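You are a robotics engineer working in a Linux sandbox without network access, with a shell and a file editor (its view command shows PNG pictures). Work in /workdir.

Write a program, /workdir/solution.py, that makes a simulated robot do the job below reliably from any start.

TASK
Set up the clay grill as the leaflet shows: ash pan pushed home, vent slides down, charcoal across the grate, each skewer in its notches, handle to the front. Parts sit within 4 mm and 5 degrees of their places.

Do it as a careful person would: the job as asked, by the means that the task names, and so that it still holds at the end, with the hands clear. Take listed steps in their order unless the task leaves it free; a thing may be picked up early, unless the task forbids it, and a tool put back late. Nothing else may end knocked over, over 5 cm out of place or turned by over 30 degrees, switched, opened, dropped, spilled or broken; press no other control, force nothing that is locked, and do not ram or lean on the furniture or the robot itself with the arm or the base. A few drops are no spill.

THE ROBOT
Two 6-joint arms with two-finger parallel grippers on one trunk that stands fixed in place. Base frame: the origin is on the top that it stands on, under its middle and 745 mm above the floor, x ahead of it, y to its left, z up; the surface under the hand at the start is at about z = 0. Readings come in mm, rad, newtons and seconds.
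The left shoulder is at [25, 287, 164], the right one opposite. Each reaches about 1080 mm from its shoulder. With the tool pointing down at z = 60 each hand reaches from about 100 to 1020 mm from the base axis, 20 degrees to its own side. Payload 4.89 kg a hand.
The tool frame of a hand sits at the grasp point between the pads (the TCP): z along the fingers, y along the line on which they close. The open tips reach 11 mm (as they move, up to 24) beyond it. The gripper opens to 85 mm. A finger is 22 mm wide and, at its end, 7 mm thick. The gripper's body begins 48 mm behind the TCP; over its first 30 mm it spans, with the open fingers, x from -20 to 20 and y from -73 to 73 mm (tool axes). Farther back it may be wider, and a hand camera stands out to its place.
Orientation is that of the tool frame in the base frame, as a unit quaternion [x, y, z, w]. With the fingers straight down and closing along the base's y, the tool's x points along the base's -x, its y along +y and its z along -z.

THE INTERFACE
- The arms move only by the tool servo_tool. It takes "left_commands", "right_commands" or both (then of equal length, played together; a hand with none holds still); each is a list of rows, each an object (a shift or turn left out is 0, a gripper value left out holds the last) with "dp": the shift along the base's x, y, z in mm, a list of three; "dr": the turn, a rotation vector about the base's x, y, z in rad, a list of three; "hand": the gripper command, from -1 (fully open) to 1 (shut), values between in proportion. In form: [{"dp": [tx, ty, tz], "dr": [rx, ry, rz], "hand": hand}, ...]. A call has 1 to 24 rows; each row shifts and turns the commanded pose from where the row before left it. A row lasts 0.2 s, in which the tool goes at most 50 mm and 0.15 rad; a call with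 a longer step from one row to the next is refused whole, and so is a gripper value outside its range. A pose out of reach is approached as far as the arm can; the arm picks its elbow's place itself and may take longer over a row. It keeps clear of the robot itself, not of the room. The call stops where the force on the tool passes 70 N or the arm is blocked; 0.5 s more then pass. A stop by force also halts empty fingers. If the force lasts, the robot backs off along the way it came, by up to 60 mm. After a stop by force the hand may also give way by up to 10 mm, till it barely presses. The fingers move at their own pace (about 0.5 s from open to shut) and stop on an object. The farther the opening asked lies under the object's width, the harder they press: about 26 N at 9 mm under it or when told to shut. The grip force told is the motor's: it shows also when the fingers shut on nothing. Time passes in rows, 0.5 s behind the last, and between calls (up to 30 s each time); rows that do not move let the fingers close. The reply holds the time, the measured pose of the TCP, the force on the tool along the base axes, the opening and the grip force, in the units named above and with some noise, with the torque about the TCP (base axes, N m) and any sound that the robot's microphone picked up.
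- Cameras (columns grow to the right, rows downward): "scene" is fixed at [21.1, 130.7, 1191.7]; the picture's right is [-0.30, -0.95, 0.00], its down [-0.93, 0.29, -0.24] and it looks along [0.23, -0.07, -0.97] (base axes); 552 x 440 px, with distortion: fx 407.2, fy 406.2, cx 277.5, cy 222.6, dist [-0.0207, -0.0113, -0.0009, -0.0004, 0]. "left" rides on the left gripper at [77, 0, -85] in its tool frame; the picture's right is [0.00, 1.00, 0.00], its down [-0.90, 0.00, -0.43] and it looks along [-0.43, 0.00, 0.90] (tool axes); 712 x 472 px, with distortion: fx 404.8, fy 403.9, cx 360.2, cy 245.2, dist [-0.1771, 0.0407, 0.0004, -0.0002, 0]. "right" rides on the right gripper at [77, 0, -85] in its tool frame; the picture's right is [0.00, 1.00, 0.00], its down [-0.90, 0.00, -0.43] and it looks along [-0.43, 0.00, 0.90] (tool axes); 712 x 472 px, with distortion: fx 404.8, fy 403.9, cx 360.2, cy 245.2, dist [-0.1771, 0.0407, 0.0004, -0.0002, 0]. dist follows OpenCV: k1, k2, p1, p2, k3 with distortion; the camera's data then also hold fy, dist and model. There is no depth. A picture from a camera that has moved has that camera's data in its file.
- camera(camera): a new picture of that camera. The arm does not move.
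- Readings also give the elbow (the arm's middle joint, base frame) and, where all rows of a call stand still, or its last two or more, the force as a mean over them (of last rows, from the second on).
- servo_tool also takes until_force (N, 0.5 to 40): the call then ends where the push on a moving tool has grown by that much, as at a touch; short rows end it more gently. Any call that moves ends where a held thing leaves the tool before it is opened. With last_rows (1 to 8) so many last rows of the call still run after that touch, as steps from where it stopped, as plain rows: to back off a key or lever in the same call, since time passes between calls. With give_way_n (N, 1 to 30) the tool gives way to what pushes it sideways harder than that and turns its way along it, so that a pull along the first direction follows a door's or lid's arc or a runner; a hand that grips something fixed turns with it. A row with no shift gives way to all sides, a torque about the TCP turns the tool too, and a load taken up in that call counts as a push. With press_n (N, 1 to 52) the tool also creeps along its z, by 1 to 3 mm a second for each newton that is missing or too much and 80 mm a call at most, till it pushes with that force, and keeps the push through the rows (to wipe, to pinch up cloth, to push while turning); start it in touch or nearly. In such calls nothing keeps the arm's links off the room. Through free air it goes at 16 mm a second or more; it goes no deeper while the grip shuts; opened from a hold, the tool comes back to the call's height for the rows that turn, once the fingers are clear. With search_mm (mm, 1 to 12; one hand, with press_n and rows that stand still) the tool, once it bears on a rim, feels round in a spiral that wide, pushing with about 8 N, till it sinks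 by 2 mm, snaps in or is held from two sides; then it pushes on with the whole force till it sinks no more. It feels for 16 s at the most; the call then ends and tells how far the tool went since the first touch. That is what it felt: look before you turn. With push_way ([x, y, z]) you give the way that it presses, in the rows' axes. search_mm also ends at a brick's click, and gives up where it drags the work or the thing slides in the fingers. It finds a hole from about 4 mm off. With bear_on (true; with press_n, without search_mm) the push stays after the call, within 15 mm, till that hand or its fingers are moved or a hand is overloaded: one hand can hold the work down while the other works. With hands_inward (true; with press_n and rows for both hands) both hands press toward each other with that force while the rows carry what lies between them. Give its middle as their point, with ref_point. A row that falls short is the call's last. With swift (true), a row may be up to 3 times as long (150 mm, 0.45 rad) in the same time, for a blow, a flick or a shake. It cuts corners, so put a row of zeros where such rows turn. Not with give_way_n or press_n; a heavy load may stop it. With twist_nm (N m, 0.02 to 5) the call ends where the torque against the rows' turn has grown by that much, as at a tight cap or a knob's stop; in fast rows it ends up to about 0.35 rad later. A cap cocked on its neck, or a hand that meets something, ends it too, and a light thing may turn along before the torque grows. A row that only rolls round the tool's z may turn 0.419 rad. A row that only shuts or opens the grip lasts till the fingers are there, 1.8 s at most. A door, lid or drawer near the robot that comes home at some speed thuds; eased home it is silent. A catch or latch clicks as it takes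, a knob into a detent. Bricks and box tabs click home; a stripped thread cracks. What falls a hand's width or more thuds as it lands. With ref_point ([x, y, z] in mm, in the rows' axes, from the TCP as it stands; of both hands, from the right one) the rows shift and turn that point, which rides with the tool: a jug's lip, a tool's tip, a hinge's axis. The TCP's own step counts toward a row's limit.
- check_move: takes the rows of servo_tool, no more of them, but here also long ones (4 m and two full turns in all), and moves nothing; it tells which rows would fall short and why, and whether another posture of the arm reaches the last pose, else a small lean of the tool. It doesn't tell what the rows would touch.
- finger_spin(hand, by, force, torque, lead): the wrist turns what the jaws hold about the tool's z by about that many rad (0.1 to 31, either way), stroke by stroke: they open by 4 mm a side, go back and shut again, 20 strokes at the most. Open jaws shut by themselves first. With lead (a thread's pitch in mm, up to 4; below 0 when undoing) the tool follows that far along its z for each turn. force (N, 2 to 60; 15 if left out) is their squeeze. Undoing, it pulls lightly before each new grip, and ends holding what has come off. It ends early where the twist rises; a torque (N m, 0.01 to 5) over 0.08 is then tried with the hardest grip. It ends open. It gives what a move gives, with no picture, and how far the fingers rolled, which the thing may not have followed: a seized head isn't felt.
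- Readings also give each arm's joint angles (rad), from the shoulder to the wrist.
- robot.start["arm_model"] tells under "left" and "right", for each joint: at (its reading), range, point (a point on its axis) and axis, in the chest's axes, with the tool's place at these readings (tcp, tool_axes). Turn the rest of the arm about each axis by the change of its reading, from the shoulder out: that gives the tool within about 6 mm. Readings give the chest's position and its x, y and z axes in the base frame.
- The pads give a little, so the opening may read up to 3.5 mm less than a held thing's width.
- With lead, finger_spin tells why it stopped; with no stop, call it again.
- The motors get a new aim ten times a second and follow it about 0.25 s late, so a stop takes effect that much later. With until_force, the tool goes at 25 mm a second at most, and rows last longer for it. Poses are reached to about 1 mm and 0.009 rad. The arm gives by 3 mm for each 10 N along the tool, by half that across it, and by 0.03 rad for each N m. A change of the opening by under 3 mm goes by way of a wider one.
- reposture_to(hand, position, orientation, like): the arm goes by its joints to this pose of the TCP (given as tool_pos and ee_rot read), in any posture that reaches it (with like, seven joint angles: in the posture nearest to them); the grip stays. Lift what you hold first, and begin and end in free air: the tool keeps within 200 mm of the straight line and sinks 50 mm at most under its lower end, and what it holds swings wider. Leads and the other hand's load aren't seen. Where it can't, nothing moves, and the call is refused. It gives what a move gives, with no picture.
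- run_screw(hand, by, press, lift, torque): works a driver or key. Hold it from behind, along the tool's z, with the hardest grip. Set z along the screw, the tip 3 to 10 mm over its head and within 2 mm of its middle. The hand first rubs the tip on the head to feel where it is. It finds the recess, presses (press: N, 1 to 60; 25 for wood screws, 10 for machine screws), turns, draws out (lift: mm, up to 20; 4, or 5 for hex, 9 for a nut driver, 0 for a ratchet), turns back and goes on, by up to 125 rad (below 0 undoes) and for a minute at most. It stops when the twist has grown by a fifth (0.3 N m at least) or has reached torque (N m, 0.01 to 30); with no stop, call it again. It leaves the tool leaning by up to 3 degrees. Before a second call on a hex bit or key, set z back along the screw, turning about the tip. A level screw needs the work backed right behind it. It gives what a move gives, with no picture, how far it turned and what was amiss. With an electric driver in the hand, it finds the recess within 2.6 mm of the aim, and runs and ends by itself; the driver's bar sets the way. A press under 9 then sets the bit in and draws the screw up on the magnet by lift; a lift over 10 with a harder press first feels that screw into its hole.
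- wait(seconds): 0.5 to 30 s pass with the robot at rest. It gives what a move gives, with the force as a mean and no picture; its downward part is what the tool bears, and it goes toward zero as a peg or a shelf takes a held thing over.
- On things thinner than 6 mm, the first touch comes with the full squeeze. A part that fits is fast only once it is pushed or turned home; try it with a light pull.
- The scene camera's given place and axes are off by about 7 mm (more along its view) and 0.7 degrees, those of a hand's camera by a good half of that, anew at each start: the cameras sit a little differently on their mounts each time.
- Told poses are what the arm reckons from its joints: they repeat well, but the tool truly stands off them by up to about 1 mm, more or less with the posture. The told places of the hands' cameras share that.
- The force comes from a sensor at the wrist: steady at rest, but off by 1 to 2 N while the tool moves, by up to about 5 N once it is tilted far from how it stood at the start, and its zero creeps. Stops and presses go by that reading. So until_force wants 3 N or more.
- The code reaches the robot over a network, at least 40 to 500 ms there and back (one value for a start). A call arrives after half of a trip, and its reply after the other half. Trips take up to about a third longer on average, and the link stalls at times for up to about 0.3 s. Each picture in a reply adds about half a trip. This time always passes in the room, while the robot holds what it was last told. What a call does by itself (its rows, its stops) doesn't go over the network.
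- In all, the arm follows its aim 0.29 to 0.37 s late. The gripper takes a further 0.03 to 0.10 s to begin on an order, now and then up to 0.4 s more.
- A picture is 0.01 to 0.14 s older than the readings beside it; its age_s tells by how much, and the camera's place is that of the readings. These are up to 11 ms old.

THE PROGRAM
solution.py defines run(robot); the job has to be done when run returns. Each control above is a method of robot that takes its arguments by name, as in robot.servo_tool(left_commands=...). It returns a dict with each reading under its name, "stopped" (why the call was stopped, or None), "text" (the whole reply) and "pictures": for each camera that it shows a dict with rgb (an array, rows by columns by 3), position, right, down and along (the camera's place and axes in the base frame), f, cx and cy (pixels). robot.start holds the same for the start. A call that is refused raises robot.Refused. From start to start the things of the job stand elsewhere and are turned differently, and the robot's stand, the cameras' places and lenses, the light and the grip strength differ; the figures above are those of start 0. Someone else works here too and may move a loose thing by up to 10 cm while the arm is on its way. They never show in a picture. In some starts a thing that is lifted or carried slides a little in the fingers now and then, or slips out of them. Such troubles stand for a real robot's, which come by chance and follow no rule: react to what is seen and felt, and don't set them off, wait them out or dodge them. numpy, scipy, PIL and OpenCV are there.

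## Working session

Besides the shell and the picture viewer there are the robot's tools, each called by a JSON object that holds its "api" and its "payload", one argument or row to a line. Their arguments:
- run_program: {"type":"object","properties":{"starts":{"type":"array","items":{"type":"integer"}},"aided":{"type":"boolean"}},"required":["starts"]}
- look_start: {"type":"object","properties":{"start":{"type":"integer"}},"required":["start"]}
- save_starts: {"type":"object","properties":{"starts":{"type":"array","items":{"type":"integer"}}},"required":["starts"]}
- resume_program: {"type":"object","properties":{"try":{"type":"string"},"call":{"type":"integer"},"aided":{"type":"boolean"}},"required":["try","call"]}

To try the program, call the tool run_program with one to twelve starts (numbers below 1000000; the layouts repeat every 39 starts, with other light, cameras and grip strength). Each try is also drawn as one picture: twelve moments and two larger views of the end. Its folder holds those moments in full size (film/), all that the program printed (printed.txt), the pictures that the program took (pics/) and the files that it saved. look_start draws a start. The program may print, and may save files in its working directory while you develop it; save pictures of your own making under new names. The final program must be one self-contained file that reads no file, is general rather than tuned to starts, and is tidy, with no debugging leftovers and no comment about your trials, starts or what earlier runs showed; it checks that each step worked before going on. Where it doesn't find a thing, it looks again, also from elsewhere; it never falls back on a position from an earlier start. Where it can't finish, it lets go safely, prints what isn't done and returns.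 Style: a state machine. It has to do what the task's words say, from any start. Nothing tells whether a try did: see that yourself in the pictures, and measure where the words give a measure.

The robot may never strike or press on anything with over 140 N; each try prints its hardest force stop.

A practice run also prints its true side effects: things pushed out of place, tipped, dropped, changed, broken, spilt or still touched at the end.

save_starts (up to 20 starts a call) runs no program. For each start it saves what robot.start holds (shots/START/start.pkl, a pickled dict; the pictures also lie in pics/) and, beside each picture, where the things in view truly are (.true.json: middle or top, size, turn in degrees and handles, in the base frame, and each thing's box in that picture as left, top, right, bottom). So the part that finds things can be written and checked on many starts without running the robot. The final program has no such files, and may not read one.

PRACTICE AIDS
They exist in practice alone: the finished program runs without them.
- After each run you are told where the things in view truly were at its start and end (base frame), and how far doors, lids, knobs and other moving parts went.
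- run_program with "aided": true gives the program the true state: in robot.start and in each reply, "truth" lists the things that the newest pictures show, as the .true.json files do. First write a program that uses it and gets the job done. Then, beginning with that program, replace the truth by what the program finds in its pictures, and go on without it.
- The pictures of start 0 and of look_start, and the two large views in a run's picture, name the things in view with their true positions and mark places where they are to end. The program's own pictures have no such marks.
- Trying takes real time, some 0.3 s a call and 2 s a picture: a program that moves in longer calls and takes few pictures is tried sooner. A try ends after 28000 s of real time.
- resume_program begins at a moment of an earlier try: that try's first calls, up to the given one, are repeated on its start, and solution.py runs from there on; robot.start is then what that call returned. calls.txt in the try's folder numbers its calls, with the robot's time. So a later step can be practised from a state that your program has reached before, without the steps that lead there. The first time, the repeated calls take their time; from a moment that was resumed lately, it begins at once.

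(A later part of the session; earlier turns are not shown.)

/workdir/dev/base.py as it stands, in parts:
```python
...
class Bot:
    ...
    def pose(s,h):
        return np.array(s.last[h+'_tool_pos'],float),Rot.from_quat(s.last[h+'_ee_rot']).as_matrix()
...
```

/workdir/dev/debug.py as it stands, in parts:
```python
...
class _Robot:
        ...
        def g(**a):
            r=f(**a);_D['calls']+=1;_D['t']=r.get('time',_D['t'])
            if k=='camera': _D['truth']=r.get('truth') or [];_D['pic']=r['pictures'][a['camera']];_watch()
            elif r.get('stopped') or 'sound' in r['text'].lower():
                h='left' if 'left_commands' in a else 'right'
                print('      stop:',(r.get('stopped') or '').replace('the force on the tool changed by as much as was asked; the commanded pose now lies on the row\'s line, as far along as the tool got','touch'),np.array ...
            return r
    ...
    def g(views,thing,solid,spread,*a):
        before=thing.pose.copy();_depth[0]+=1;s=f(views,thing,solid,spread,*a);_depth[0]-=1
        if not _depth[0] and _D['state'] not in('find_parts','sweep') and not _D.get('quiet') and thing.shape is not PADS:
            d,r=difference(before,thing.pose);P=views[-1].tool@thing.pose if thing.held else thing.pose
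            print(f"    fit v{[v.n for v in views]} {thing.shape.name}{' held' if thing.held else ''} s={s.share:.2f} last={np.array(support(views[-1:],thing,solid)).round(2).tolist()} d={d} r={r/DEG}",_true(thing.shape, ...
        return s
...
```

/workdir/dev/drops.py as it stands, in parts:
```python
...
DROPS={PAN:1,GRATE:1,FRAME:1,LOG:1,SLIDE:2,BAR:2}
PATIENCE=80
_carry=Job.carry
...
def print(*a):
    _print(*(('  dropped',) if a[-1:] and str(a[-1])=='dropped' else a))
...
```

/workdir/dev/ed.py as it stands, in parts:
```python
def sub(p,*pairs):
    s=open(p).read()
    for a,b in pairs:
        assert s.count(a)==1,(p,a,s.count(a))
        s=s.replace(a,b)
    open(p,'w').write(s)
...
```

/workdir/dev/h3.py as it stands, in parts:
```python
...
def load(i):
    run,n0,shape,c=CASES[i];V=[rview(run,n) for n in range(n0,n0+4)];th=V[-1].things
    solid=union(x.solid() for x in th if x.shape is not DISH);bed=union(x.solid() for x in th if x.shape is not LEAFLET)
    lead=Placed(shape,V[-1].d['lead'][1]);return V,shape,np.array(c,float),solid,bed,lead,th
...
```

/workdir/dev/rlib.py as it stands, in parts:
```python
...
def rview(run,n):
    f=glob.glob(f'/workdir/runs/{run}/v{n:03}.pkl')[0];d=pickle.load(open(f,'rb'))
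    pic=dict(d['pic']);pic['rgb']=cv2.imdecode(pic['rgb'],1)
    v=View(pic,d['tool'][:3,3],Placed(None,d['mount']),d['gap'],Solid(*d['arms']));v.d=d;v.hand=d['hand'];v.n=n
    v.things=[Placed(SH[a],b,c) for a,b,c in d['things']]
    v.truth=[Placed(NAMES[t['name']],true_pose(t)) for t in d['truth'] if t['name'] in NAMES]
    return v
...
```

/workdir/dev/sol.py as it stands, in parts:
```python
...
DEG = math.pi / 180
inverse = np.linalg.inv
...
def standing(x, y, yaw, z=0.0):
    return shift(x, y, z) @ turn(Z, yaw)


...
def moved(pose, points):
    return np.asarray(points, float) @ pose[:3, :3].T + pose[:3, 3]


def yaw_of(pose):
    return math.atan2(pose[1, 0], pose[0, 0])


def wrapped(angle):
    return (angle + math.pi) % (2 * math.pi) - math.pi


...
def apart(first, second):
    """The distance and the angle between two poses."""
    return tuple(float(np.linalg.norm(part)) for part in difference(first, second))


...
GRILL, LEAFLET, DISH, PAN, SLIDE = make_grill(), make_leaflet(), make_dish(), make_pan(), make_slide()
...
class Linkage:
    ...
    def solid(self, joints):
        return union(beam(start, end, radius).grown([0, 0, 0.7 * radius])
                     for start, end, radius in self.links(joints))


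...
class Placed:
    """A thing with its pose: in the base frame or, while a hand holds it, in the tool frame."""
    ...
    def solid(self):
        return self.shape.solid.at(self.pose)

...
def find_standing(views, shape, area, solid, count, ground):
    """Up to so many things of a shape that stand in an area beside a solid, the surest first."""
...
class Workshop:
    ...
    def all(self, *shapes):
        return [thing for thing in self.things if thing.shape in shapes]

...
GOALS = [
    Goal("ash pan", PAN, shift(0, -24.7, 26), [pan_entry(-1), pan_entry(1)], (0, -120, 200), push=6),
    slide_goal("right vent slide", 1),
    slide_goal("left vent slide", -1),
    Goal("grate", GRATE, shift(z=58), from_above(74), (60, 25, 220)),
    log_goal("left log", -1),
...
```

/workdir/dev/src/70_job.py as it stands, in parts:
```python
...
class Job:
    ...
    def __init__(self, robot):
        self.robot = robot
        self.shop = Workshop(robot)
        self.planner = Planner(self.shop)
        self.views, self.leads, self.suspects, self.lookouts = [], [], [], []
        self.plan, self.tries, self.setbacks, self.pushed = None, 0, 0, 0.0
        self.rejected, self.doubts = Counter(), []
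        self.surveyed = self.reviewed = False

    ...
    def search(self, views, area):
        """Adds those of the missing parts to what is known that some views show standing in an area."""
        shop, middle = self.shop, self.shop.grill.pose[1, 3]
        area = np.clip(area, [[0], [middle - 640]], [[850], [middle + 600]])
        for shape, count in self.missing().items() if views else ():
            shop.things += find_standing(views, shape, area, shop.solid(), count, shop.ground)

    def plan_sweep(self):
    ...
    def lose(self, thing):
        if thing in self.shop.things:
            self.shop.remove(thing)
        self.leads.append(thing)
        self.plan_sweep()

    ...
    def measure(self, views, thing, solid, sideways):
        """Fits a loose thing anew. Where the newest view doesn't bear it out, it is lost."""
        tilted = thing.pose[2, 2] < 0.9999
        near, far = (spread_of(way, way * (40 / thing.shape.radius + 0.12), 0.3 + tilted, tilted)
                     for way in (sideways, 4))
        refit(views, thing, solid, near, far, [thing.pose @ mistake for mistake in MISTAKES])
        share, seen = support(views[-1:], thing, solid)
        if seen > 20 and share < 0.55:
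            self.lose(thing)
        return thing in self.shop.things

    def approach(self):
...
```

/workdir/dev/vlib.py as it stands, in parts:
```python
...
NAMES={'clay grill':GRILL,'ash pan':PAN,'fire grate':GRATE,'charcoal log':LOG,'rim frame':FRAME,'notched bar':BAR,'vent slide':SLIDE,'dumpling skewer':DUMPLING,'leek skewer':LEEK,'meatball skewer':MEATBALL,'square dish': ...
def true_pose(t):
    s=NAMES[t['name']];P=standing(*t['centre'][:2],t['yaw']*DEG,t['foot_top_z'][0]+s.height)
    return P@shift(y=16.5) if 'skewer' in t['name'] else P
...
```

```bash
cd /workdir; for s in 47 48 49 77 80; do echo "== $s"; grep "^drop\|MOVED.*slide\|inspect up\|PLAN\|no way\|Setback" runs/038_start$s/log.txt | head -24 | sed 's/vent slide/S/g; s/MOVED [a-z_]*/MV/; s/ x \[.*//; s/^\[[0-9]* t=[0-9]*\]//' | cut -c1-120 | tail -n +2; done
```

```text
== 47
drop right S 5/24 [178. -35. 109.] z 108
   MV S [390.0, -150.0, 15.0] -9.0 tilt 90
 inspect up to v21 ['S vs truth [-0.2 -0.2  0. ] yaw 173.5 tilt 92.7/90'] []
 PLAN S at [ 335.5 -123.3   -0.2] -> right S right lean 13
drop right S 12/16 [148. -20. 144.] z 144
   MV S [417.0, -123.0, 13.0] -180.0 tilt 90
   MV S [406.0, -193.0, 22.0] 48.0 tilt 0
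 inspect up to v28 ['S vs truth [ 0.5 -1.   0. ] yaw 0.3 tilt 0.0/0', 'S vs truth [-0.1 -1.2 -1.2] yaw 1.2 tilt 89.6/90'
 PLAN S at [ 416.6 -102.2   11.6] -> [ 320.  -116.2] right lean 75
   MV S [324.0, -123.0, 22.0] -155.0 tilt 0
 PLAN S at [ 320.  -116.2    0. ] -> right S left lean 13
Setback: the S is not where it was seen
 inspect up to v38 ['S vs truth [-0.  -0.4 -0. ] yaw 0.4 tilt 0.0/0'] []
 PLAN S at [ 324.  -123.4    0. ] -> right S left lean 20
drop right S 10/20 [159. -91. 143.] z 143
   MV S [282.0, -84.0, 13.0] 82.0 tilt 90
 inspect up to v45 ['S vs truth [ 1.  -0.3 -0.5] yaw -0.5 tilt 89.4/90'] []
 PLAN S at [ 407.2 -193.2   -0.2] -> right S right lean 7
There is no way to bring the left S to its place.
== 48
drop right S 4/36 [170.  32.  93.] z 91
   MV S [532.0, -227.0, 13.0] 149.0 tilt 90
 inspect up to v22 ['S vs truth [ 0.  -0.4 -1.1] yaw -0.5 tilt 90.0/90'] []
There is no way to bring the right S to its place.
 PLAN S at [ 358.4 -268.4   -0.6] -> left S right lean 7
drop left S 2/25 [196. -98.  58.] z 57
 inspect up to v29 ['S vs truth [0.1 0.  0. ] yaw -0.1 tilt 0.0/0'] []
 PLAN S at [ 358.1 -268.     0. ] -> left S left lean 7
drop left S 11/25 [105. -50. 146.] z 144
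   MV S [386.0, -223.0, 22.0] 14.0 tilt 0
 inspect up to v36 ['S vs truth [-0.1 -0.6  0. ] yaw 0.0 tilt 0.0/0'] []
 PLAN S at [ 385.9 -223.6    0. ] -> [ 360.  -280.2] left lean 0
   MV S [360.0, -281.0, 22.0] 0.0 tilt 0
 PLAN S at [ 360.  -280.2    0. ] -> left S right lean 13
drop left S 2/26 [209. -95.  59.] z 57
 inspect up to v46 ['S vs truth [0.5 0.6 0. ] yaw 0.3 tilt 0.0/0'] []
 PLAN S at [ 360.5 -280.4    0. ] -> left S left lean 13
== 49
drop right S 8/37 [179.   7. 144.] z 144
   MV S [510.0, -163.0, 16.0] -164.0 tilt 159
 inspect up to v21 ['S vs truth [-8.5 -3.2  6. ] yaw -1.1 tilt 0.0/159'] []
 PLAN S at [ 501.5 -166.2    0. ] -> [ 600. -164.] left lean 0
Setback: the S is not where it was seen
 inspect up to v28 ['S vs truth [-8.1 -2.9  6. ] yaw -0.5 tilt 0.0/159'] []
 PLAN S at [ 501.9 -165.9    0. ] -> [ 600. -164.] right lean 0
Setback: the S is not where it was seen
 inspect up to v34 ['S vs truth [-7.7 -3.3  6. ] yaw -0.2 tilt 0.0/159'] []
 PLAN S at [ 502.3 -166.3    0. ] -> [ 600. -164.] left lean 0
Setback: the S is not where it was seen
 inspect up to v41 ['S vs truth [-8.1 -3.   6. ] yaw -0.5 tilt 0.0/159'] []
 PLAN S at [ 501.9 -166.     0. ] -> [ 600. -164.] right lean 0
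Setback: the S is not where it was seen
 inspect up to v48 ['S vs truth [-7.6 -3.7  6. ] yaw -0.6 tilt 0.0/159'] []
 PLAN S at [ 502.4 -166.7    0. ] -> [ 600. -164.] left lean 0
Setback: the S is not where it was seen
 inspect up to v54 ['S vs truth [-8.3 -3.   6. ] yaw -0.7 tilt 0.0/159'] []
 PLAN S at [ 501.7 -166.     0. ] -> [ 600. -164.] right lean 0
Setback: the S is not where it was seen
 inspect up to v60 ['S vs truth [-7.8 -3.3  6. ] yaw -0.4 tilt 0.0/159'] []
 PLAN S at [ 502.2 -166.3    0. ] -> [ 600. -164.] left lean 0
Setback: the S is not where it was seen
== 77
drop right S 8/25 [-176.   28.  144.] z 144
   MV S [349.0, -509.0, 21.0] 107.0 tilt 70
 inspect up to v20 ['S vs truth [ 0.2 -0.2  1.5] yaw 3.2 tilt 72.9/70'] []
 PLAN S at [ 314.8 -382.9   -0.2] -> right S right lean 7
drop right S 6/40 [-98. 155. 127.] z 126
   MV S [356.0, -402.0, 13.0] 162.0 tilt 90
 inspect up to v27 ['S vs truth [ 0.1 -0.7 -1.5] yaw 2.2 tilt 88.9/90'] []
 PLAN S at [ 343.5 -488.8   16.3] -> right S right lean 30
There is no way to bring the left S to its place.
== 80
drop right S 11/39 [170.  -1. 144.] z 144
 inspect up to v21 ['S vs truth [ 0.7 -0.3  0. ] yaw -0.5 tilt 0.0/0'] []
 PLAN S at [ 445.7 -147.3    0. ] -> right S right lean 0
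drop right S 4/37 [171.  -0.  92.] z 91
   MV S [434.0, -135.0, 15.0] -162.0 tilt 90
 inspect up to v28 ['S vs truth [-0.6  0.3 -0.4] yaw -17.4 tilt 91.3/90'] []
There is no way to bring the right S to its place.
 PLAN S at [ 342.3 -200.9   -0.2] -> left S left lean 13
drop left S 12/39 [168. -58. 145.] z 144
   MV S [373.0, -160.0, 22.0] -84.0 tilt 0
 inspect up to v35 ['S vs truth [-0.4 -0.3  0. ] yaw 0.5 tilt 0.0/0'] []
 PLAN S at [ 372.6 -160.3    0. ] -> left S right lean 13
drop left S 15/36 [ 96. -38. 144.] z 144
   MV S [403.0, -90.0, 137.0] -34.0 tilt 0
 inspect up to v42 [] ['S']
 PLAN S at [249.5  96.1   0. ] -> left S left lean 13
Setback: the S is not where it was seen
 inspect up to v63 [] ['S']
 PLAN S at [249.8  96.2   0. ] -> left S right lean 13
Setback: the S is not where it was seen
 inspect up to v84 [] ['S']
 PLAN S at [249.8 100.2   0. ] -> left S left lean 7
Setback: the S is not where it was seen
```

```bash
cd /workdir/dev; python3 - <<'E'
from ed import *
sub('src/70_job.py',('''        self.views, self.leads, self.suspects, self.lookouts = [], [], [], []
''','''        self.views, self.leads, self.suspects, self.lookouts, self.disproved = [], [], [], [], []
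'''),('''            shop.things += find_standing(views, shape, area, shop.solid(), count, shop.ground)
''','''            for thing in find_standing(views, shape, area, shop.solid(), count, shop.ground):
                if all(apart(thing.pose, old.pose)[0] > 12 for old in self.disproved if old.shape is shape):
                    shop.things.append(thing)
'''),('''        if seen > 20 and share < 0.55:
            self.lose(thing)
''','''        if seen > 20 and share < 0.55:
            self.disproved.append(thing)
            self.lose(thing)
'''))
sub('drops.py',('PATIENCE=80','PATIENCE=30'))
E
cd ..
dev/build.sh dev/debug.py
```

```text
(no output)
```

{"api": "run_program", "payload": {
  "starts": [78,79,81,82,83,84,85,86,87,88,89,116],
  "aided": true
}}

```text
start 78: the program ran to its end; ended at 838 s after 430 calls; force stops 0; side effects: none; picture: runs/039_start78/film.png
truly, at the start (base frame, mm): clay grill middle [445.0, -33.0, 58.0], turned 81.0 degrees; ash pan middle [262.0, -55.0, 15.0], turned -90.0 degrees; fire grate middle [204.0, 316.0, 11.0], turned -94.0 degrees; charcoal log middle [112.0, 114.0, 18.0], turned -3.0 degrees; charcoal log middle [104.0, -136.0, 18.0], turned -131.0 degrees; charcoal log middle [195.0, -212.0, 18.0], turned -174.0 degrees; vent slide middle [335.0, -239.0, 22.0], turned -97.0 degrees; vent slide middle [434.0, -221.0, 22.0], turned 110.0 degrees; rim frame middle [372.0, 269.0, 13.0], turned 92.0 degrees; notched bar middle [518.0, 331.0, 8.0], turned -91.0 degrees; notched bar middle [615.0, -309.0, 8.0], turned -108.0 degrees; dumpling skewer middle [318.0, -376.0, 18.0], turned -86.0 degrees; leek skewer middle [341.0, -484.0, 12.0], turned -119.0 degrees; meatball skewer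 middle [315.0, -324.0, 18.0], turned -86.0 degrees; leaflet middle [649.0, 230.0, 133.0], turned -90.0 degrees; square dish middle [319.0, -376.0, 6.0], turned -86.0 degrees
truly, at the end (base frame, mm): clay grill middle [444.0, -32.0, 58.0], turned 82.0 degrees; ash pan middle [469.0, -36.0, 41.0], turned 82.0 degrees; fire grate middle [444.0, -33.0, 69.0], turned 82.0 degrees; charcoal log middle [453.0, 34.0, 82.0], turned 82.0 degrees; charcoal log middle [435.0, -98.0, 82.0], turned -99.0 degrees; charcoal log middle [444.0, -33.0, 82.0], turned -98.0 degrees; vent slide middle [424.0, -172.0, 52.0], turned -98.0 degrees; vent slide middle [465.0, 107.0, 52.0], turned 82.0 degrees; rim frame middle [444.0, -33.0, 116.0], turned 82.0 degrees; notched bar middle [498.0, -40.0, 127.0], turned -98.0 degrees; notched bar middle [389.0, -25.0, 127.0], turned -99.0 degrees; dumpling skewer middle [452.0, -101.0, 130.0], turned 82.0 degrees; leek skewer middle [461.0, -35.0, 130.0], turned 82.0 degrees; meatball skewer middle [471.0, 30.0, 130.0], turned 82.0 degrees
Setback: the rim frame lies 7 mm and 5 degrees off its place
The grill is set up.
calls 430 pics 95 time 837.6 cpu 64.999109831

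start 79: the program ran to its end; ended at 697 s after 366 calls; force stops 0; side effects: none; picture: runs/039_start79/film.png
truly, at the start (base frame, mm): clay grill middle [467.0, 40.0, 58.0], turned -95.0 degrees; ash pan middle [300.0, 62.0, 15.0], turned -89.0 degrees; fire grate middle [272.0, 331.0, 11.0], turned -109.0 degrees; charcoal log middle [242.0, -293.0, 18.0], turned 156.0 degrees; charcoal log middle [179.0, 118.0, 18.0], turned -170.0 degrees; charcoal log middle [256.0, -444.0, 18.0], turned 36.0 degrees; vent slide middle [372.0, -150.0, 22.0], turned -76.0 degrees; vent slide middle [505.0, -158.0, 22.0], turned 116.0 degrees; rim frame middle [449.0, 367.0, 13.0], turned 91.0 degrees; notched bar middle [566.0, 341.0, 8.0], turned -91.0 degrees; notched bar middle [672.0, -141.0, 8.0], turned 136.0 degrees; dumpling skewer middle [444.0, -303.0, 18.0], turned -95.0 degrees; leek skewer middle [439.0, -355.0, 16.0], turned -95.0 degrees; meatball skewer middle [449.0, -251.0, 18.0], turned -95.0 degrees; leaflet middle [690.0, 276.0, 133.0], turned -89.0 degrees; square dish middle [445.0, -303.0, 6.0], turned -95.0 degrees
truly, at the end (base frame, mm): clay grill middle [467.0, 40.0, 58.0], turned -95.0 degrees; ash pan middle [442.0, 43.0, 41.0], turned -95.0 degrees; fire grate middle [468.0, 40.0, 69.0], turned -95.0 degrees; charcoal log middle [462.0, -25.0, 82.0], turned -94.0 degrees; charcoal log middle [473.0, 109.0, 82.0], turned -95.0 degrees; charcoal log middle [468.0, 40.0, 82.0], turned 85.0 degrees; vent slide middle [456.0, -100.0, 52.0], turned -95.0 degrees; vent slide middle [479.0, 180.0, 52.0], turned 85.0 degrees; rim frame middle [468.0, 40.0, 116.0], turned 85.0 degrees; notched bar middle [523.0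, 36.0, 127.0], turned -95.0 degrees; notched bar middle [413.0, 44.0, 127.0], turned 85.0 degrees; dumpling skewer middle [457.0, 106.0, 130.0], turned -95.0 degrees; leek skewer middle [450.0, 42.0, 130.0], turned -95.0 degrees; meatball skewer middle [447.0, -25.0, 130.0], turned -95.0 degrees
The grill is set up.
calls 366 pics 84 time 696.5 cpu 54.84755604

start 81: the program ran to its end; ended at 757 s after 420 calls; force stops 0; side effects: none; picture: runs/039_start81/film.png
truly, at the start (base frame, mm): clay grill middle [445.0, -158.0, 58.0], turned -87.0 degrees; ash pan middle [235.0, -131.0, 15.0], turned 17.0 degrees; fire grate middle [179.0, 98.0, 11.0], turned -111.0 degrees; charcoal log middle [264.0, -442.0, 18.0], turned 14.0 degrees; charcoal log middle [217.0, -331.0, 18.0], turned -41.0 degrees; charcoal log middle [179.0, -551.0, 18.0], turned -178.0 degrees; vent slide middle [315.0, -283.0, 22.0], turned -85.0 degrees; vent slide middle [485.0, -361.0, 22.0], turned 108.0 degrees; rim frame middle [368.0, 167.0, 13.0], turned -87.0 degrees; notched bar middle [522.0, 151.0, 8.0], turned -88.0 degrees; notched bar middle [670.0, -415.0, 8.0], turned -128.0 degrees; dumpling skewer middle [428.0, -547.0, 18.0], turned -72.0 degrees; leek skewer middle [444.0, -596.0, 16.0], turned -72.0 degrees; meatball skewer middle [412.0, -497.0, 18.0], turned -72.0 degrees; leaflet middle [691.0, 53.0, 133.0], turned -88.0 degrees; square dish middle [429.0, -546.0, 6.0], turned -72.0 degrees
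truly, at the end (base frame, mm): clay grill middle [446.0, -158.0, 58.0], turned -87.0 degrees; ash pan middle [420.0, -158.0, 41.0], turned -87.0 degrees; fire grate middle [446.0, -158.0, 69.0], turned -87.0 degrees; charcoal log middle [446.0, -157.0, 82.0], turned 93.0 degrees; charcoal log middle [443.0, -92.0, 82.0], turned -87.0 degrees; charcoal log middle [449.0, -222.0, 82.0], turned -88.0 degrees; vent slide middle [440.0, -17.0, 52.0], turned 93.0 degrees; vent slide middle [452.0, -299.0, 52.0], turned -87.0 degrees; rim frame middle [446.0, -158.0, 116.0], turned -88.0 degrees; notched bar middle [391.0, -161.0, 127.0], turned -88.0 degrees; notched bar middle [500.0, -156.0, 127.0], turned -88.0 degrees; dumpling skewer middle [426.0, -94.0, 130.0], turned -87.0 degrees; leek skewer middle [429.0, -159.0, 130.0], turned -88.0 degrees; meatball skewer middle [432.0, -225.0, 130.0], turned -88.0 degrees; pine panel middle [407.0, 550.0, 78.0], turned -90.0 degrees; maple panel middle [355.0, 550.0, 78.0], turned -90.0 degrees
Setback: the log is not where it was seen
Setback: the log is not where it was seen
Setback: the log is not where it was seen
The grill is set up.
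calls 420 pics 105 time 756.5 cpu 66.30550921

start 82: the program ran to its end; ended at 766 s after 386 calls; force stops 0; side effects: none; picture: runs/039_start82/film.png
truly, at the start (base frame, mm): clay grill middle [460.0, 30.0, 58.0], turned -87.0 degrees; ash pan middle [275.0, 77.0, 15.0], turned -80.0 degrees; fire grate middle [213.0, 316.0, 11.0], turned -118.0 degrees; charcoal log middle [122.0, -106.0, 18.0], turned 65.0 degrees; charcoal log middle [297.0, -88.0, 18.0], turned -84.0 degrees; charcoal log middle [207.0, -254.0, 18.0], turned 72.0 degrees; vent slide middle [317.0, -193.0, 22.0], turned -95.0 degrees; vent slide middle [470.0, -188.0, 22.0], turned 113.0 degrees; rim frame middle [458.0, 378.0, 13.0], turned -90.0 degrees; notched bar middle [557.0, 330.0, 8.0], turned -90.0 degrees; notched bar middle [606.0, -159.0, 8.0], turned -68.0 degrees; dumpling skewer middle [413.0, -349.0, 18.0], turned -72.0 degrees; leek skewer middle [429.0, -398.0, 16.0], turned -72.0 degrees; meatball skewer middle [397.0, -299.0, 18.0], turned -72.0 degrees; square dish middle [415.0, -348.0, 6.0], turned -72.0 degrees; leaflet middle [683.0, 242.0, 133.0], turned -92.0 degrees
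truly, at the end (base frame, mm): clay grill middle [460.0, 30.0, 58.0], turned -87.0 degrees; ash pan middle [435.0, 28.0, 41.0], turned -87.0 degrees; fire grate middle [461.0, 30.0, 69.0], turned -87.0 degrees; charcoal log middle [463.0, -36.0, 82.0], turned 93.0 degrees; charcoal log middle [457.0, 98.0, 82.0], turned -87.0 degrees; charcoal log middle [462.0, 28.0, 82.0], turned 93.0 degrees; vent slide middle [469.0, -111.0, 52.0], turned -87.0 degrees; vent slide middle [453.0, 170.0, 52.0], turned 93.0 degrees; rim frame middle [460.0, 29.0, 116.0], turned -87.0 degrees; notched bar middle [405.0, 26.0, 127.0], turned -87.0 degrees; notched bar middle [515.0, 32.0, 127.0], turned -87.0 degrees; dumpling skewer middle [441.0, 94.0, 130.0], turned -87.0 degrees; leek skewer middle [443.0, 29.0, 130.0], turned -87.0 degrees; meatball skewer middle [448.0, -37.0, 130.0], turned -87.0 degrees
The grill is set up.
calls 386 pics 85 time 765.5 cpu 58.792334381

start 83: the program ran to its end; ended at 949 s after 434 calls; force stops 0; side effects: none; picture: runs/039_start83/film.png
truly, at the start (base frame, mm): clay grill middle [477.0, 42.0, 58.0], turned -90.0 degrees; ash pan middle [303.0, 18.0, 15.0], turned -176.0 degrees; fire grate middle [283.0, 392.0, 11.0], turned 102.0 degrees; charcoal log middle [283.0, -177.0, 18.0], turned 39.0 degrees; charcoal log middle [195.0, -290.0, 18.0], turned 112.0 degrees; charcoal log middle [277.0, -405.0, 18.0], turned 79.0 degrees; vent slide middle [387.0, -151.0, 22.0], turned -122.0 degrees; vent slide middle [550.0, -133.0, 22.0], turned 179.0 degrees; rim frame middle [444.0, 331.0, 13.0], turned -91.0 degrees; notched bar middle [557.0, 330.0, 8.0], turned -90.0 degrees; notched bar middle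 [610.0, -131.0, 8.0], turned -91.0 degrees; dumpling skewer middle [443.0, -330.0, 18.0], turned -85.0 degrees; leek skewer middle [447.0, -382.0, 16.0], turned -85.0 degrees; meatball skewer middle [438.0, -278.0, 18.0], turned -85.0 degrees; leaflet middle [684.0, 258.0, 133.0], turned -93.0 degrees; square dish middle [444.0, -330.0, 6.0], turned -85.0 degrees
truly, at the end (base frame, mm): clay grill middle [477.0, 42.0, 58.0], turned -90.0 degrees; ash pan middle [452.0, 42.0, 41.0], turned -90.0 degrees; fire grate middle [477.0, 42.0, 69.0], turned 90.0 degrees; charcoal log middle [478.0, 109.0, 82.0], turned 88.0 degrees; charcoal log middle [477.0, 40.0, 82.0], turned 90.0 degrees; charcoal log middle [477.0, -24.0, 82.0], turned 88.0 degrees; vent slide middle [477.0, -99.0, 52.0], turned -90.0 degrees; vent slide middle [479.0, 183.0, 52.0], turned 90.0 degrees; rim frame middle [478.0, 42.0, 116.0], turned -90.0 degrees; notched bar middle [424.0, 42.0, 127.0], turned -90.0 degrees; notched bar middle [534.0, 42.0, 127.0], turned -90.0 degrees; dumpling skewer middle [463.0, 108.0, 130.0], turned -90.0 degrees; leek skewer middle [461.0, 41.0, 130.0], turned -90.0 degrees; meatball skewer middle [463.0, -25.0, 130.0], turned -90.0 degrees
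Setback: the notched bar is not where it was seen
Moved: the left log lies 18 mm and 3 degrees off its place
There is no way to bring the left log to its place.
Not done: left log
calls 434 pics 100 time 948.9 cpu 72.553251651

start 84: the program ran to its end; ended at 921 s after 492 calls; force stops 0; side effects: none; picture: runs/039_start84/film.png
truly, at the start (base frame, mm): clay grill middle [410.0, -70.0, 58.0], turned -90.0 degrees; ash pan middle [220.0, -19.0, 15.0], turned 84.0 degrees; fire grate middle [155.0, 223.0, 11.0], turned -112.0 degrees; charcoal log middle [187.0, -215.0, 18.0], turned -18.0 degrees; charcoal log middle [233.0, -450.0, 18.0], turned 53.0 degrees; vent slide middle [331.0, -265.0, 22.0], turned -54.0 degrees; vent slide middle [434.0, -266.0, 22.0], turned 87.0 degrees; rim frame middle [353.0, 231.0, 13.0], turned -91.0 degrees; notched bar middle [480.0, 285.0, 8.0], turned -99.0 degrees; notched bar middle [557.0, -200.0, 8.0], turned 104.0 degrees; dumpling skewer middle [439.0, -440.0, 18.0], turned -101.0 degrees; leek skewer middle [429.0, -491.0, 16.0], turned -101.0 degrees; meatball skewer middle [449.0, -389.0, 18.0], turned -101.0 degrees; square dish middle [440.0, -440.0, 6.0], turned -101.0 degrees; leaflet middle [638.0, 200.0, 133.0], turned -91.0 degrees
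truly, at the end (base frame, mm): clay grill middle [410.0, -70.0, 58.0], turned -90.0 degrees; ash pan middle [385.0, -70.0, 41.0], turned -90.0 degrees; fire grate middle [411.0, -70.0, 69.0], turned -90.0 degrees; charcoal log middle [409.0, -1.0, 82.0], turned -90.0 degrees; charcoal log middle [411.0, -71.0, 82.0], turned -90.0 degrees; charcoal log middle [411.0, -137.0, 82.0], turned 90.0 degrees; vent slide middle [410.0, 71.0, 52.0], turned 90.0 degrees; vent slide middle [411.0, -211.0, 52.0], turned -90.0 degrees; rim frame middle [411.0, -71.0, 116.0], turned -90.0 degrees; notched bar middle [357.0, -71.0, 127.0], turned -90.0 degrees; notched bar middle [466.0, -70.0, 127.0], turned 90.0 degrees; dumpling skewer middle [393.0, -4.0, 130.0], turned -90.0 degrees; leek skewer middle [393.0, -71.0, 130.0], turned -90.0 degrees; meatball skewer middle [394.0, -136.0, 130.0], turned -90.0 degrees; pine panel middle [400.0, 650.0, 78.0], turned -90.0 degrees; pine panel middle [356.0, 650.0, 78.0], turned -90.0 degrees
Setback: the right hand stopped on its way: stopped in row 3 (right hand): the held thing left the 
Setback: the left hand stopped on its way: stopped in row 2 (left hand): the held thing left the to
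Setback: the right hand stopped on its way: stopped in row 2 (right hand): the held thing left the 
The grill is set up.
calls 492 pics 111 time 920.5 cpu 68.172041374

start 85: the program ran to its end; ended at 829 s after 420 calls; force stops 0; side effects: none; picture: runs/039_start85/film.png
truly, at the start (base frame, mm): clay grill middle [448.0, 25.0, 58.0], turned -90.0 degrees; ash pan middle [260.0, 48.0, 15.0], turned -62.0 degrees; fire grate middle [209.0, 284.0, 11.0], turned 99.0 degrees; charcoal log middle [192.0, -144.0, 18.0], turned -97.0 degrees; charcoal log middle [301.0, -162.0, 18.0], turned 97.0 degrees; charcoal log middle [203.0, -273.0, 18.0], turned 53.0 degrees; vent slide middle [385.0, -174.0, 22.0], turned 164.0 degrees; vent slide middle [517.0, -159.0, 22.0], turned 82.0 degrees; rim frame middle [418.0, 367.0, 13.0], turned -75.0 degrees; notched bar middle [554.0, 353.0, 8.0], turned -89.0 degrees; notched bar middle [677.0, -218.0, 8.0], turned -50.0 degrees; dumpling skewer middle [425.0, -315.0, 18.0], turned -90.0 degrees; leek skewer middle [425.0, -367.0, 16.0], turned -90.0 degrees; meatball skewer middle [425.0, -263.0, 18.0], turned -90.0 degrees; leaflet middle [691.0, 314.0, 133.0], turned -92.0 degrees; square dish middle [427.0, -315.0, 6.0], turned -90.0 degrees
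truly, at the end (base frame, mm): clay grill middle [448.0, 25.0, 58.0], turned -90.0 degrees; ash pan middle [422.0, 25.0, 41.0], turned -90.0 degrees; fire grate middle [448.0, 25.0, 69.0], turned 90.0 degrees; charcoal log middle [448.0, -43.0, 82.0], turned -90.0 degrees; charcoal log middle [449.0, 93.0, 82.0], turned 89.0 degrees; charcoal log middle [448.0, 25.0, 82.0], turned 90.0 degrees; vent slide middle [447.0, -116.0, 52.0], turned -90.0 degrees; vent slide middle [449.0, 166.0, 52.0], turned 90.0 degrees; rim frame middle [449.0, 24.0, 116.0], turned -90.0 degrees; notched bar middle [504.0, 24.0, 127.0], turned -90.0 degrees; notched bar middle [393.0, 24.0, 127.0], turned -90.0 degrees; dumpling skewer middle [432.0, 90.0, 130.0], turned -91.0 degrees; leek skewer middle [431.0, 24.0, 130.0], turned -90.0 degrees; meatball skewer middle [430.0, -42.0, 130.0], turned -90.0 degrees
Setback: the log is not where it was seen
Setback: the meatball skewer is not where it was seen
The grill is set up.
calls 420 pics 99 time 829.0 cpu 71.650478528

start 86: the program ran to its end; ended at 771 s after 411 calls; force stops 0; side effects: none; picture: runs/039_start86/film.png
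truly, at the start (base frame, mm): clay grill middle [457.0, 32.0, 58.0], turned -91.0 degrees; ash pan middle [265.0, 53.0, 15.0], turned -101.0 degrees; fire grate middle [214.0, 296.0, 11.0], turned -110.0 degrees; charcoal log middle [235.0, -151.0, 18.0], turned 58.0 degrees; charcoal log middle [201.0, -307.0, 18.0], turned -84.0 degrees; charcoal log middle [323.0, -470.0, 18.0], turned 19.0 degrees; vent slide middle [337.0, -124.0, 22.0], turned -51.0 degrees; vent slide middle [417.0, -145.0, 22.0], turned -179.0 degrees; rim frame middle [442.0, 351.0, 13.0], turned -101.0 degrees; notched bar middle [563.0, 326.0, 8.0], turned -88.0 degrees; notched bar middle [645.0, -237.0, 8.0], turned 100.0 degrees; dumpling skewer middle [425.0, -305.0, 18.0], turned -91.0 degrees; leek skewer middle [424.0, -357.0, 16.0], turned -91.0 degrees; meatball skewer middle [426.0, -253.0, 18.0], turned -91.0 degrees; leaflet middle [692.0, 311.0, 133.0], turned -92.0 degrees; square dish middle [426.0, -305.0, 6.0], turned -91.0 degrees
truly, at the end (base frame, mm): clay grill middle [459.0, 32.0, 58.0], turned -91.0 degrees; ash pan middle [434.0, 32.0, 41.0], turned -91.0 degrees; fire grate middle [459.0, 32.0, 69.0], turned -91.0 degrees; charcoal log middle [462.0, 98.0, 82.0], turned 89.0 degrees; charcoal log middle [460.0, 32.0, 82.0], turned -93.0 degrees; charcoal log middle [459.0, -32.0, 82.0], turned 90.0 degrees; vent slide middle [463.0, 173.0, 52.0], turned 89.0 degrees; vent slide middle [457.0, -109.0, 52.0], turned -91.0 degrees; rim frame middle [459.0, 32.0, 116.0], turned -91.0 degrees; notched bar middle [514.0, 30.0, 127.0], turned -91.0 degrees; notched bar middle [404.0, 33.0, 127.0], turned 88.0 degrees; dumpling skewer middle [444.0, 98.0,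 130.0], turned -91.0 degrees; leek skewer middle [442.0, 32.0, 130.0], turned -91.0 degrees; meatball skewer middle [441.0, -34.0, 130.0], turned -91.0 degrees
Setback: the ash pan has slid too far in the fingers
The grill is set up.
calls 411 pics 97 time 771.3 cpu 64.026961069

start 87: the program ran to its end; ended at 782 s after 383 calls; force stops 0; side effects: none; picture: runs/039_start87/film.png
truly, at the start (base frame, mm): clay grill middle [463.0, -75.0, 58.0], turned -92.0 degrees; ash pan middle [251.0, -63.0, 15.0], turned -70.0 degrees; fire grate middle [205.0, 207.0, 11.0], turned -57.0 degrees; charcoal log middle [279.0, -266.0, 18.0], turned -20.0 degrees; charcoal log middle [156.0, -257.0, 18.0], turned -55.0 degrees; charcoal log middle [203.0, -402.0, 18.0], turned 54.0 degrees; vent slide middle [358.0, -268.0, 22.0], turned 3.0 degrees; vent slide middle [489.0, -246.0, 22.0], turned 77.0 degrees; rim frame middle [395.0, 208.0, 13.0], turned -89.0 degrees; notched bar middle [561.0, 137.0, 8.0], turned -89.0 degrees; notched bar middle [628.0, -211.0, 8.0], turned 78.0 degrees; dumpling skewer middle [427.0, -434.0, 18.0], turned -92.0 degrees; leek skewer middle [424.0, -486.0, 16.0], turned -92.0 degrees; meatball skewer middle [429.0, -382.0, 18.0], turned -92.0 degrees; square dish middle [428.0, -434.0, 6.0], turned -92.0 degrees; leaflet middle [688.0, 147.0, 133.0], turned -89.0 degrees
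truly, at the end (base frame, mm): clay grill middle [463.0, -75.0, 58.0], turned -92.0 degrees; ash pan middle [438.0, -73.0, 41.0], turned -92.0 degrees; fire grate middle [463.0, -75.0, 69.0], turned -92.0 degrees; charcoal log middle [465.0, -8.0, 82.0], turned 89.0 degrees; charcoal log middle [462.0, -142.0, 82.0], turned -91.0 degrees; charcoal log middle [464.0, -76.0, 82.0], turned 87.0 degrees; vent slide middle [467.0, 66.0, 52.0], turned 88.0 degrees; vent slide middle [459.0, -216.0, 52.0], turned -92.0 degrees; rim frame middle [463.0, -75.0, 116.0], turned -92.0 degrees; notched bar middle [409.0, -73.0, 127.0], turned -92.0 degrees; notched bar middle [518.0, -77.0, 127.0], turned 88.0 degrees; dumpling skewer middle [450.0, -9.0, 130.0], turned -92.0 degrees; leek skewer middle [446.0, -75.0, 130.0], turned -92.0 degrees; meatball skewer middle [445.0, -140.0, 130.0], turned -92.0 degrees; maple panel middle [355.0, 650.0, 78.0], turned -90.0 degrees
The grill is set up.
calls 383 pics 85 time 781.8 cpu 56.709352825

start 88: the program ran to its end; ended at 800 s after 403 calls; force stops 0; side effects: none; picture: runs/039_start88/film.png
truly, at the start (base frame, mm): clay grill middle [490.0, 5.0, 58.0], turned -97.0 degrees; ash pan middle [300.0, 61.0, 15.0], turned -93.0 degrees; fire grate middle [266.0, 280.0, 11.0], turned -77.0 degrees; charcoal log middle [266.0, -85.0, 18.0], turned -104.0 degrees; charcoal log middle [280.0, -166.0, 18.0], turned -80.0 degrees; charcoal log middle [260.0, -285.0, 18.0], turned -155.0 degrees; vent slide middle [380.0, -184.0, 22.0], turned 174.0 degrees; vent slide middle [477.0, -177.0, 22.0], turned 76.0 degrees; rim frame middle [434.0, 347.0, 13.0], turned 90.0 degrees; notched bar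 middle [553.0, 322.0, 8.0], turned -99.0 degrees; notched bar middle [655.0, -338.0, 8.0], turned -61.0 degrees; dumpling skewer middle [444.0, -314.0, 18.0], turned -91.0 degrees; leek skewer middle [460.0, -446.0, 11.0], turned 113.0 degrees; meatball skewer middle [445.0, -262.0, 18.0], turned -91.0 degrees; leaflet middle [691.0, 273.0, 133.0], turned -90.0 degrees; square dish middle [446.0, -314.0, 6.0], turned -91.0 degrees
truly, at the end (base frame, mm): clay grill middle [490.0, 5.0, 58.0], turned -97.0 degrees; ash pan middle [465.0, 7.0, 41.0], turned -97.0 degrees; fire grate middle [490.0, 6.0, 69.0], turned -97.0 degrees; charcoal log middle [500.0, 73.0, 82.0], turned -97.0 degrees; charcoal log middle [483.0, -60.0, 82.0], turned -96.0 degrees; charcoal log middle [489.0, 4.0, 82.0], turned -96.0 degrees; vent slide middle [508.0, 145.0, 52.0], turned 83.0 degrees; vent slide middle [474.0, -135.0, 52.0], turned -97.0 degrees; rim frame middle [491.0, 4.0, 116.0], turned 83.0 degrees; notched bar middle [545.0, -2.0, 127.0], turned -97.0 degrees; notched bar middle [437.0, 12.0, 127.0], turned -97.0 degrees; dumpling skewer middle [483.0, 72.0, 130.0], turned -97.0 degrees; leek skewer middle [473.0, 7.0, 130.0], turned -97.0 degrees; meatball skewer middle [466.0, -58.0, 130.0], turned -97.0 degrees
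Setback: the log is not where it was seen
The grill is set up.
calls 403 pics 92 time 800.2 cpu 63.582345959

start 89: the program ran to its end; ended at 943 s after 420 calls; force stops 0; side effects: none; picture: runs/039_start89/film.png
truly, at the start (base frame, mm): clay grill middle [460.0, 30.0, 58.0], turned -90.0 degrees; ash pan middle [271.0, 80.0, 15.0], turned 161.0 degrees; fire grate middle [195.0, 327.0, 11.0], turned -88.0 degrees; charcoal log middle [222.0, -113.0, 18.0], turned 70.0 degrees; charcoal log middle [265.0, -262.0, 18.0], turned 119.0 degrees; charcoal log middle [195.0, -381.0, 18.0], turned 150.0 degrees; vent slide middle [331.0, -123.0, 22.0], turned -69.0 degrees; vent slide middle [459.0, -172.0, 22.0], turned 152.0 degrees; rim frame middle [391.0, 450.0, 13.0], turned -108.0 degrees; notched bar middle [568.0, 260.0, 8.0], turned 84.0 degrees; notched bar middle [605.0, -108.0, 8.0], turned -114.0 degrees; dumpling skewer middle [425.0, -315.0, 18.0], turned -90.0 degrees; leek skewer middle [425.0, -367.0, 16.0], turned -90.0 degrees; meatball skewer middle [425.0, -263.0, 18.0], turned -90.0 degrees; leaflet middle [699.0, 280.0, 133.0], turned -90.0 degrees; square dish middle [427.0, -315.0, 6.0], turned -90.0 degrees
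truly, at the end (base frame, mm): clay grill middle [460.0, 30.0, 58.0], turned -90.0 degrees; ash pan middle [435.0, 29.0, 41.0], turned -90.0 degrees; fire grate middle [461.0, 30.0, 69.0], turned 90.0 degrees; charcoal log middle [461.0, 100.0, 82.0], turned 91.0 degrees; charcoal log middle [460.0, -37.0, 82.0], turned 90.0 degrees; charcoal log middle [459.0, 30.0, 82.0], turned 89.0 degrees; vent slide middle [460.0, 171.0, 52.0], turned 90.0 degrees; vent slide middle [460.0, -111.0, 52.0], turned -90.0 degrees; rim frame middle [461.0, 29.0, 116.0], turned -90.0 degrees; notched bar middle [406.0, 29.0, 127.0], turned 90.0 degrees; notched bar middle [516.0, 29.0, 127.0], turned -90.0 degrees; dumpling skewer middle [445.0, 95.0, 130.0], turned -90.0 degrees; leek skewer middle [443.0, 30.0, 130.0], turned -90.0 degrees; meatball skewer middle [444.0, -37.0, 130.0], turned -90.0 degrees
Setback: the log is not where it was seen
Setback: the left hand stopped on its way: stopped in row 2 (left hand): the held thing left the to
The grill is set up.
calls 420 pics 98 time 942.8 cpu 70.641827712

start 116: the program ran to its end; ended at 819 s after 429 calls; force stops 0; side effects: none; picture: runs/039_start116/film.png
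truly, at the start (base frame, mm): clay grill middle [470.0, -285.0, 58.0], turned 90.0 degrees; ash pan middle [266.0, -208.0, 15.0], turned -62.0 degrees; fire grate middle [188.0, 46.0, 11.0], turned -64.0 degrees; charcoal log middle [200.0, -682.0, 18.0], turned 64.0 degrees; charcoal log middle [292.0, -595.0, 18.0], turned -91.0 degrees; charcoal log middle [255.0, -497.0, 18.0], turned 21.0 degrees; vent slide middle [315.0, -383.0, 22.0], turned -104.0 degrees; vent slide middle [432.0, -480.0, 22.0], turned 96.0 degrees; rim frame middle [416.0, 70.0, 13.0], turned -103.0 degrees; notched bar middle [546.0, -10.0, 8.0], turned -87.0 degrees; notched bar middle [611.0, -609.0, 8.0], turned 81.0 degrees; dumpling skewer middle [450.0, -604.0, 18.0], turned -88.0 degrees; leek skewer middle [425.0, -768.0, 11.0], turned -60.0 degrees; meatball skewer middle [448.0, -552.0, 18.0], turned -88.0 degrees; leaflet middle [690.0, 7.0, 133.0], turned -92.0 degrees; square dish middle [451.0, -604.0, 6.0], turned -88.0 degrees
truly, at the end (base frame, mm): clay grill middle [470.0, -285.0, 58.0], turned 90.0 degrees; ash pan middle [495.0, -285.0, 41.0], turned 90.0 degrees; fire grate middle [470.0, -284.0, 69.0], turned -90.0 degrees; charcoal log middle [470.0, -217.0, 82.0], turned 89.0 degrees; charcoal log middle [469.0, -350.0, 82.0], turned -90.0 degrees; charcoal log middle [470.0, -283.0, 82.0], turned 91.0 degrees; vent slide middle [470.0, -144.0, 52.0], turned 90.0 degrees; vent slide middle [471.0, -426.0, 52.0], turned -90.0 degrees; rim frame middle [471.0, -285.0, 116.0], turned -90.0 degrees; notched bar middle [527.0, -284.0, 127.0], turned -90.0 degrees; notched bar middle [417.0, -285.0, 127.0], turned 90.0 degrees; dumpling skewer middle [487.0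, -351.0, 130.0], turned 90.0 degrees; leek skewer middle [486.0, -285.0, 130.0], turned 90.0 degrees; meatball skewer middle [487.0, -218.0, 130.0], turned 90.0 degrees; pine panel middle [406.0, 450.0, 78.0], turned -90.0 degrees; maple panel middle [355.0, 450.0, 78.0], turned -90.0 degrees
Setback: the vent slide is not where it was seen
The grill is set up.
calls 429 pics 98 time 818.7 cpu 61.045091875
```

```bash
cd /workdir/dev; cat l1.py | head -20; cat > fin.py <<'E'
"""true final errors (grill frame) from the last pictures' truth: fin.py run.."""
from rlib import *
def final(run):
    fs=sorted(glob.glob(f'../runs/{run}/v*.pkl'))[-3:];best=max((pickle.load(open(f,'rb'))['truth'] for f in fs[::-1]),key=lambda T:sum(t['name'] in NAMES and t['centre'][2]>35 for t in T))
    T=[Placed(NAMES[t['name']],true_pose(t)) for t in best if t['name'] in NAMES];g=[t for t in T if t.shape is GRILL][0]
    v=rview(run,int(fs[-1][-7:-4]));G=standing(*g.pose[:2,3],yaw_of(v.things[0].pose));out={}
    for q in GOALS:
        c=[t for t in T if t.shape is q.shape];P=G@q.place
        if not c: continue
        t=min(c,key=lambda t:apart(t.pose,P)[0]);d=moved(inverse(G),t.pose[:3,3])-q.place[:3,3]
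        out[q.name]=(d[0],d[1],wrapped(2*(yaw_of(t.pose)-yaw_of(P)))/2/DEG)
    return out
if __name__=='__main__':
    A={}
    for run in sys.argv[1:]:
        run=run.split('/')[-1];o=final(run)
        print(run,' '.join(f'{k[:6]}({x:.1f},{y:.1f},{a:.0f})' for k,(x,y,a) in o.items() if 'log' in k or math.hypot(x,y)>2.3 or abs(a)>2.5))
        for k,v in o.items(): A.setdefault(k,[]).append(v)
    for k,v in A.items(): v=np.array(v);print(k.ljust(17),'mean',v.mean(0).round(1),'sd',v.std(0).round(1),'max',np.hypot(v[:,0],v[:,1]).max().round(1))
E
python3 fin.py ../runs/039_*
```

```text
import glob,pickle,re,numpy as np,math,sys
np.set_printoptions(precision=1,suppress=True)
for d in sorted(glob.glob('../runs/0[2-9]*')):
    try: L=open(d+'/log.txt').read().split('\n')
    except: continue
    plan=None
    for i,l in enumerate(L):
        if 'PLAN' in l: plan=l
        if 'seated off' in l: so=l
        m=re.match(r'\s*VERIFY (left|right) log',l)
        if m:
            n=int(re.findall(r'\d+',L[i-1].split(']')[0])[-1])
            T=pickle.load(open(f'{d}/v{n:03}.pkl','rb'))['truth']
            g=[t for t in T if t['name']=='clay grill']
            if not g: continue
            g=g[0];c,s=math.cos(g['yaw']*math.pi/180),math.sin(g['yaw']*math.pi/180)
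            x0=-66 if m[1]=='left' else 66
            best=None
            for t in T:
                if t['name']=='charcoal log':
039_start116 left l(1.0,1.0,-0) right (2.0,-0.0,-1) middle(2.0,-0.0,1)
039_start78 left l(-0.6,-0.7,-1) right (0.6,0.7,0) middle(-1.0,-0.1,0)
039_start79 left l(-3.3,0.2,-0) right (-0.8,0.5,1) middle(-0.1,1.0,-0)
039_start81 left l(-0.1,-0.3,1) right (-1.9,0.4,-0) middle(-1.0,0.0,1)
039_start82 left l(-2.1,0.5,0) right (0.1,-0.4,0) middle(2.1,1.9,0)
039_start83 left l(-1.0,0.9,-2) right (-0.0,0.1,-2) middle(2.0,0.0,0) dumpli(-0.0,2.4,0) meatba(1.0,2.6,0)
039_start84 left l(-3.0,-0.8,-0) right (1.0,0.8,-0) middle(1.0,1.0,-0)
039_start85 left l(-2.0,0.7,-1) right (2.0,0.3,0) middle(0.0,0.0,0)
039_start86 left l(-0.0,1.6,0) right (-2.0,1.4,1) middle(-0.0,1.0,-2)
039_start87 left l(-1.0,-0.1,1) right (1.0,1.1,1) middle(1.0,1.0,-1)
039_start88 left l(-2.7,1.9,-0) right (-0.6,0.8,1) middle(1.1,-0.9,1)
039_start89 left l(-4.0,1.1,1) right (1.0,-0.1,-0) middle(-0.0,-1.0,-1)
ash pan           mean [-0.  -0.5  0.1] sd [0.7 0.4 0.3] max 1.7
right vent slide  mean [0.4 0.4 0.1] sd [0.2 0.6 0.3] max 1.9
left vent slide   mean [-0.5  0.3  0.1] sd [0.3 0.7 0.3] max 1.9
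grate             mean [-0.1  0.3  0.1] sd [0.5 0.5 0.3] max 1.0
left log          mean [-1.6  0.5 -0.1] sd [1.5 0.8 0.7] max 4.2
right log         mean [0.2 0.5 0.1] sd [1.3 0.5 0.8] max 2.5
middle log        mean [ 0.6  0.3 -0.1] sd [1.1 0.8 0.8] max 2.8
rim frame         mean [ 0.3  0.4 -0. ] sd [0.6 0.7 0.2] max 1.4
back bar          mean [ 0.2  0.3 -0.1] sd [0.6 1.  0.2] max 2.0
front bar         mean [ 0.5  0.5 -0.1] sd [0.6 1.1 0.3] max 2.2
dumpling skewer   mean [ 0.5  0.5 -0. ] sd [0.7 1.1 0.3] max 2.4
leek skewer       mean [ 0.3 -0.4 -0. ] sd [0.5 0.4 0.2] max 1.1
meatball skewer   mean [ 0.3  0.3 -0. ] sd [0.6 1.1 0.2] max 2.8
```

```bash
cd /workdir; for s in 89 79; do echo == $s; awk '/PLAN log.*left log/{p=1} p{print} /VERIFY left log/{exit}' runs/039_start$s/log.txt | tail -12 | cut -c1-200; done
```

```text
== 89
[162 t=405] inspect up to v41 ['log vs truth [-1.4 -1.3 -0.2] yaw 0.1 tilt 0.0/0'] []
   found [('log', 141, -97, 70)] cpu 1.4
[162 t=405] PLAN log at [140.6 -97.3  17.8] -> left log right lean 0 x [-0. -1. -0.] open 63 cost 4.9 cpu 2.2
    fit v[42] log s=0.98 last=[0.98, 82.66] d=[ 0.9  1.1 -0.9] r=[0. 0. 0.] vs truth [-0.5 -0.2 -1.1] yaw 0.1 tilt 0.0/0
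    fit v[42, 43] log s=0.99 last=[0.98, 87.48] d=[-0.2  0.3  0.1] r=[ 0.  0. -0.] vs truth [-0.7  0.1 -1. ] yaw 0.1 tilt 0.0/0
    gap 40.8 35.6
    fit v[44] log held s=0.90 last=[0.9, 61.7] d=[ 0.3 -0.2 -0.7] r=[ 0.1  0.  -0. ] vs truth [-0.4  0.4 -0.6] yaw -0.0 tilt 3.4/8
    fit v[44] grill s=0.99 last=[0.99, 105.17] d=[-0.5  0.8 -0.2] r=[0. 0. 0.] vs truth [ 0.4 -0.   4.9] yaw 0.0 tilt 0.0/0
    seated off [1.  0.  2.5] [ 0.3  3.4 -0.2] squeeze 35.2 tries 0
    fit v[45, 46] grill s=1.00 last=[0.99, 212.06] d=[-0.7  0.2 -0.6] r=[0. 0. 0.] vs truth [-0.3  0.2  4.4] yaw 0.1 tilt 0.0/0
    fit v[45, 46] log s=0.91 last=[0.96, 58.16] d=[ 1.   1.2 -0.2] r=[ 0.  -0.2 -0.3] vs truth [-0.3  0.4 -0.4] yaw -0.3 tilt 0.2/0
    VERIFY left log [-1.2  1.   0.3] [ 0.2  0.  -0.3]
== 79
[134 t=285] PLAN log at [178.7 117.7  17.8] -> left log left lean 0 x [ 0.  1. -0.] open 63 cost 5.0 cpu 1.9
    fit v[35] log s=0.97 last=[0.97, 71.14] d=[-0.2  0.  -0.5] r=[ 0.   0.  -0.1] vs truth [-0.5 -0.3 -0.7] yaw 0.4 tilt 0.0/0
    fit v[35, 36] log s=0.99 last=[0.98, 78.2] d=[-0.  -0.2 -0.1] r=[ 0.  0. -0.] vs truth [-0.5 -0.5 -0.7] yaw 0.4 tilt 0.0/0
    gap 40.9 36.7
    fit v[37] log held s=0.68 last=[0.68, 51.54] d=[-0.5  0.  -0.2] r=[-0.1  0.5  0.1] vs truth [ 0.8 -0.6  0.9] yaw 0.3 tilt 3.1/3
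    fit v[37] grill s=0.98 last=[0.98, 104.82] d=[-0.5 -0.   0. ] r=[0.  0.  0.1] vs truth [ 0.2 -0.5  5.7] yaw 0.3 tilt 0.0/0
    seated off [ 1.2 -0.2  4.4] [0.3 3.5 0.1] squeeze 36.8 tries 0
    fit v[38, 39] grill s=0.95 last=[0.99, 219.92] d=[ 0.7  0.4 -0.8] r=[ 0.   0.  -0.1] vs truth [ 0.9 -0.1  5. ] yaw 0.2 tilt 0.0/0
    fit v[38, 39] log s=0.82 last=[0.91, 33.6] d=[-0.2 -0.5  0. ] r=[0.3 0.2 0.1] vs truth [ 0.2  0.2 -0.2] yaw 0.3 tilt 0.4/0
    VERIFY left log [ 0.5 -0.1 -0.2] [-0.3  0.3  0.1]
```

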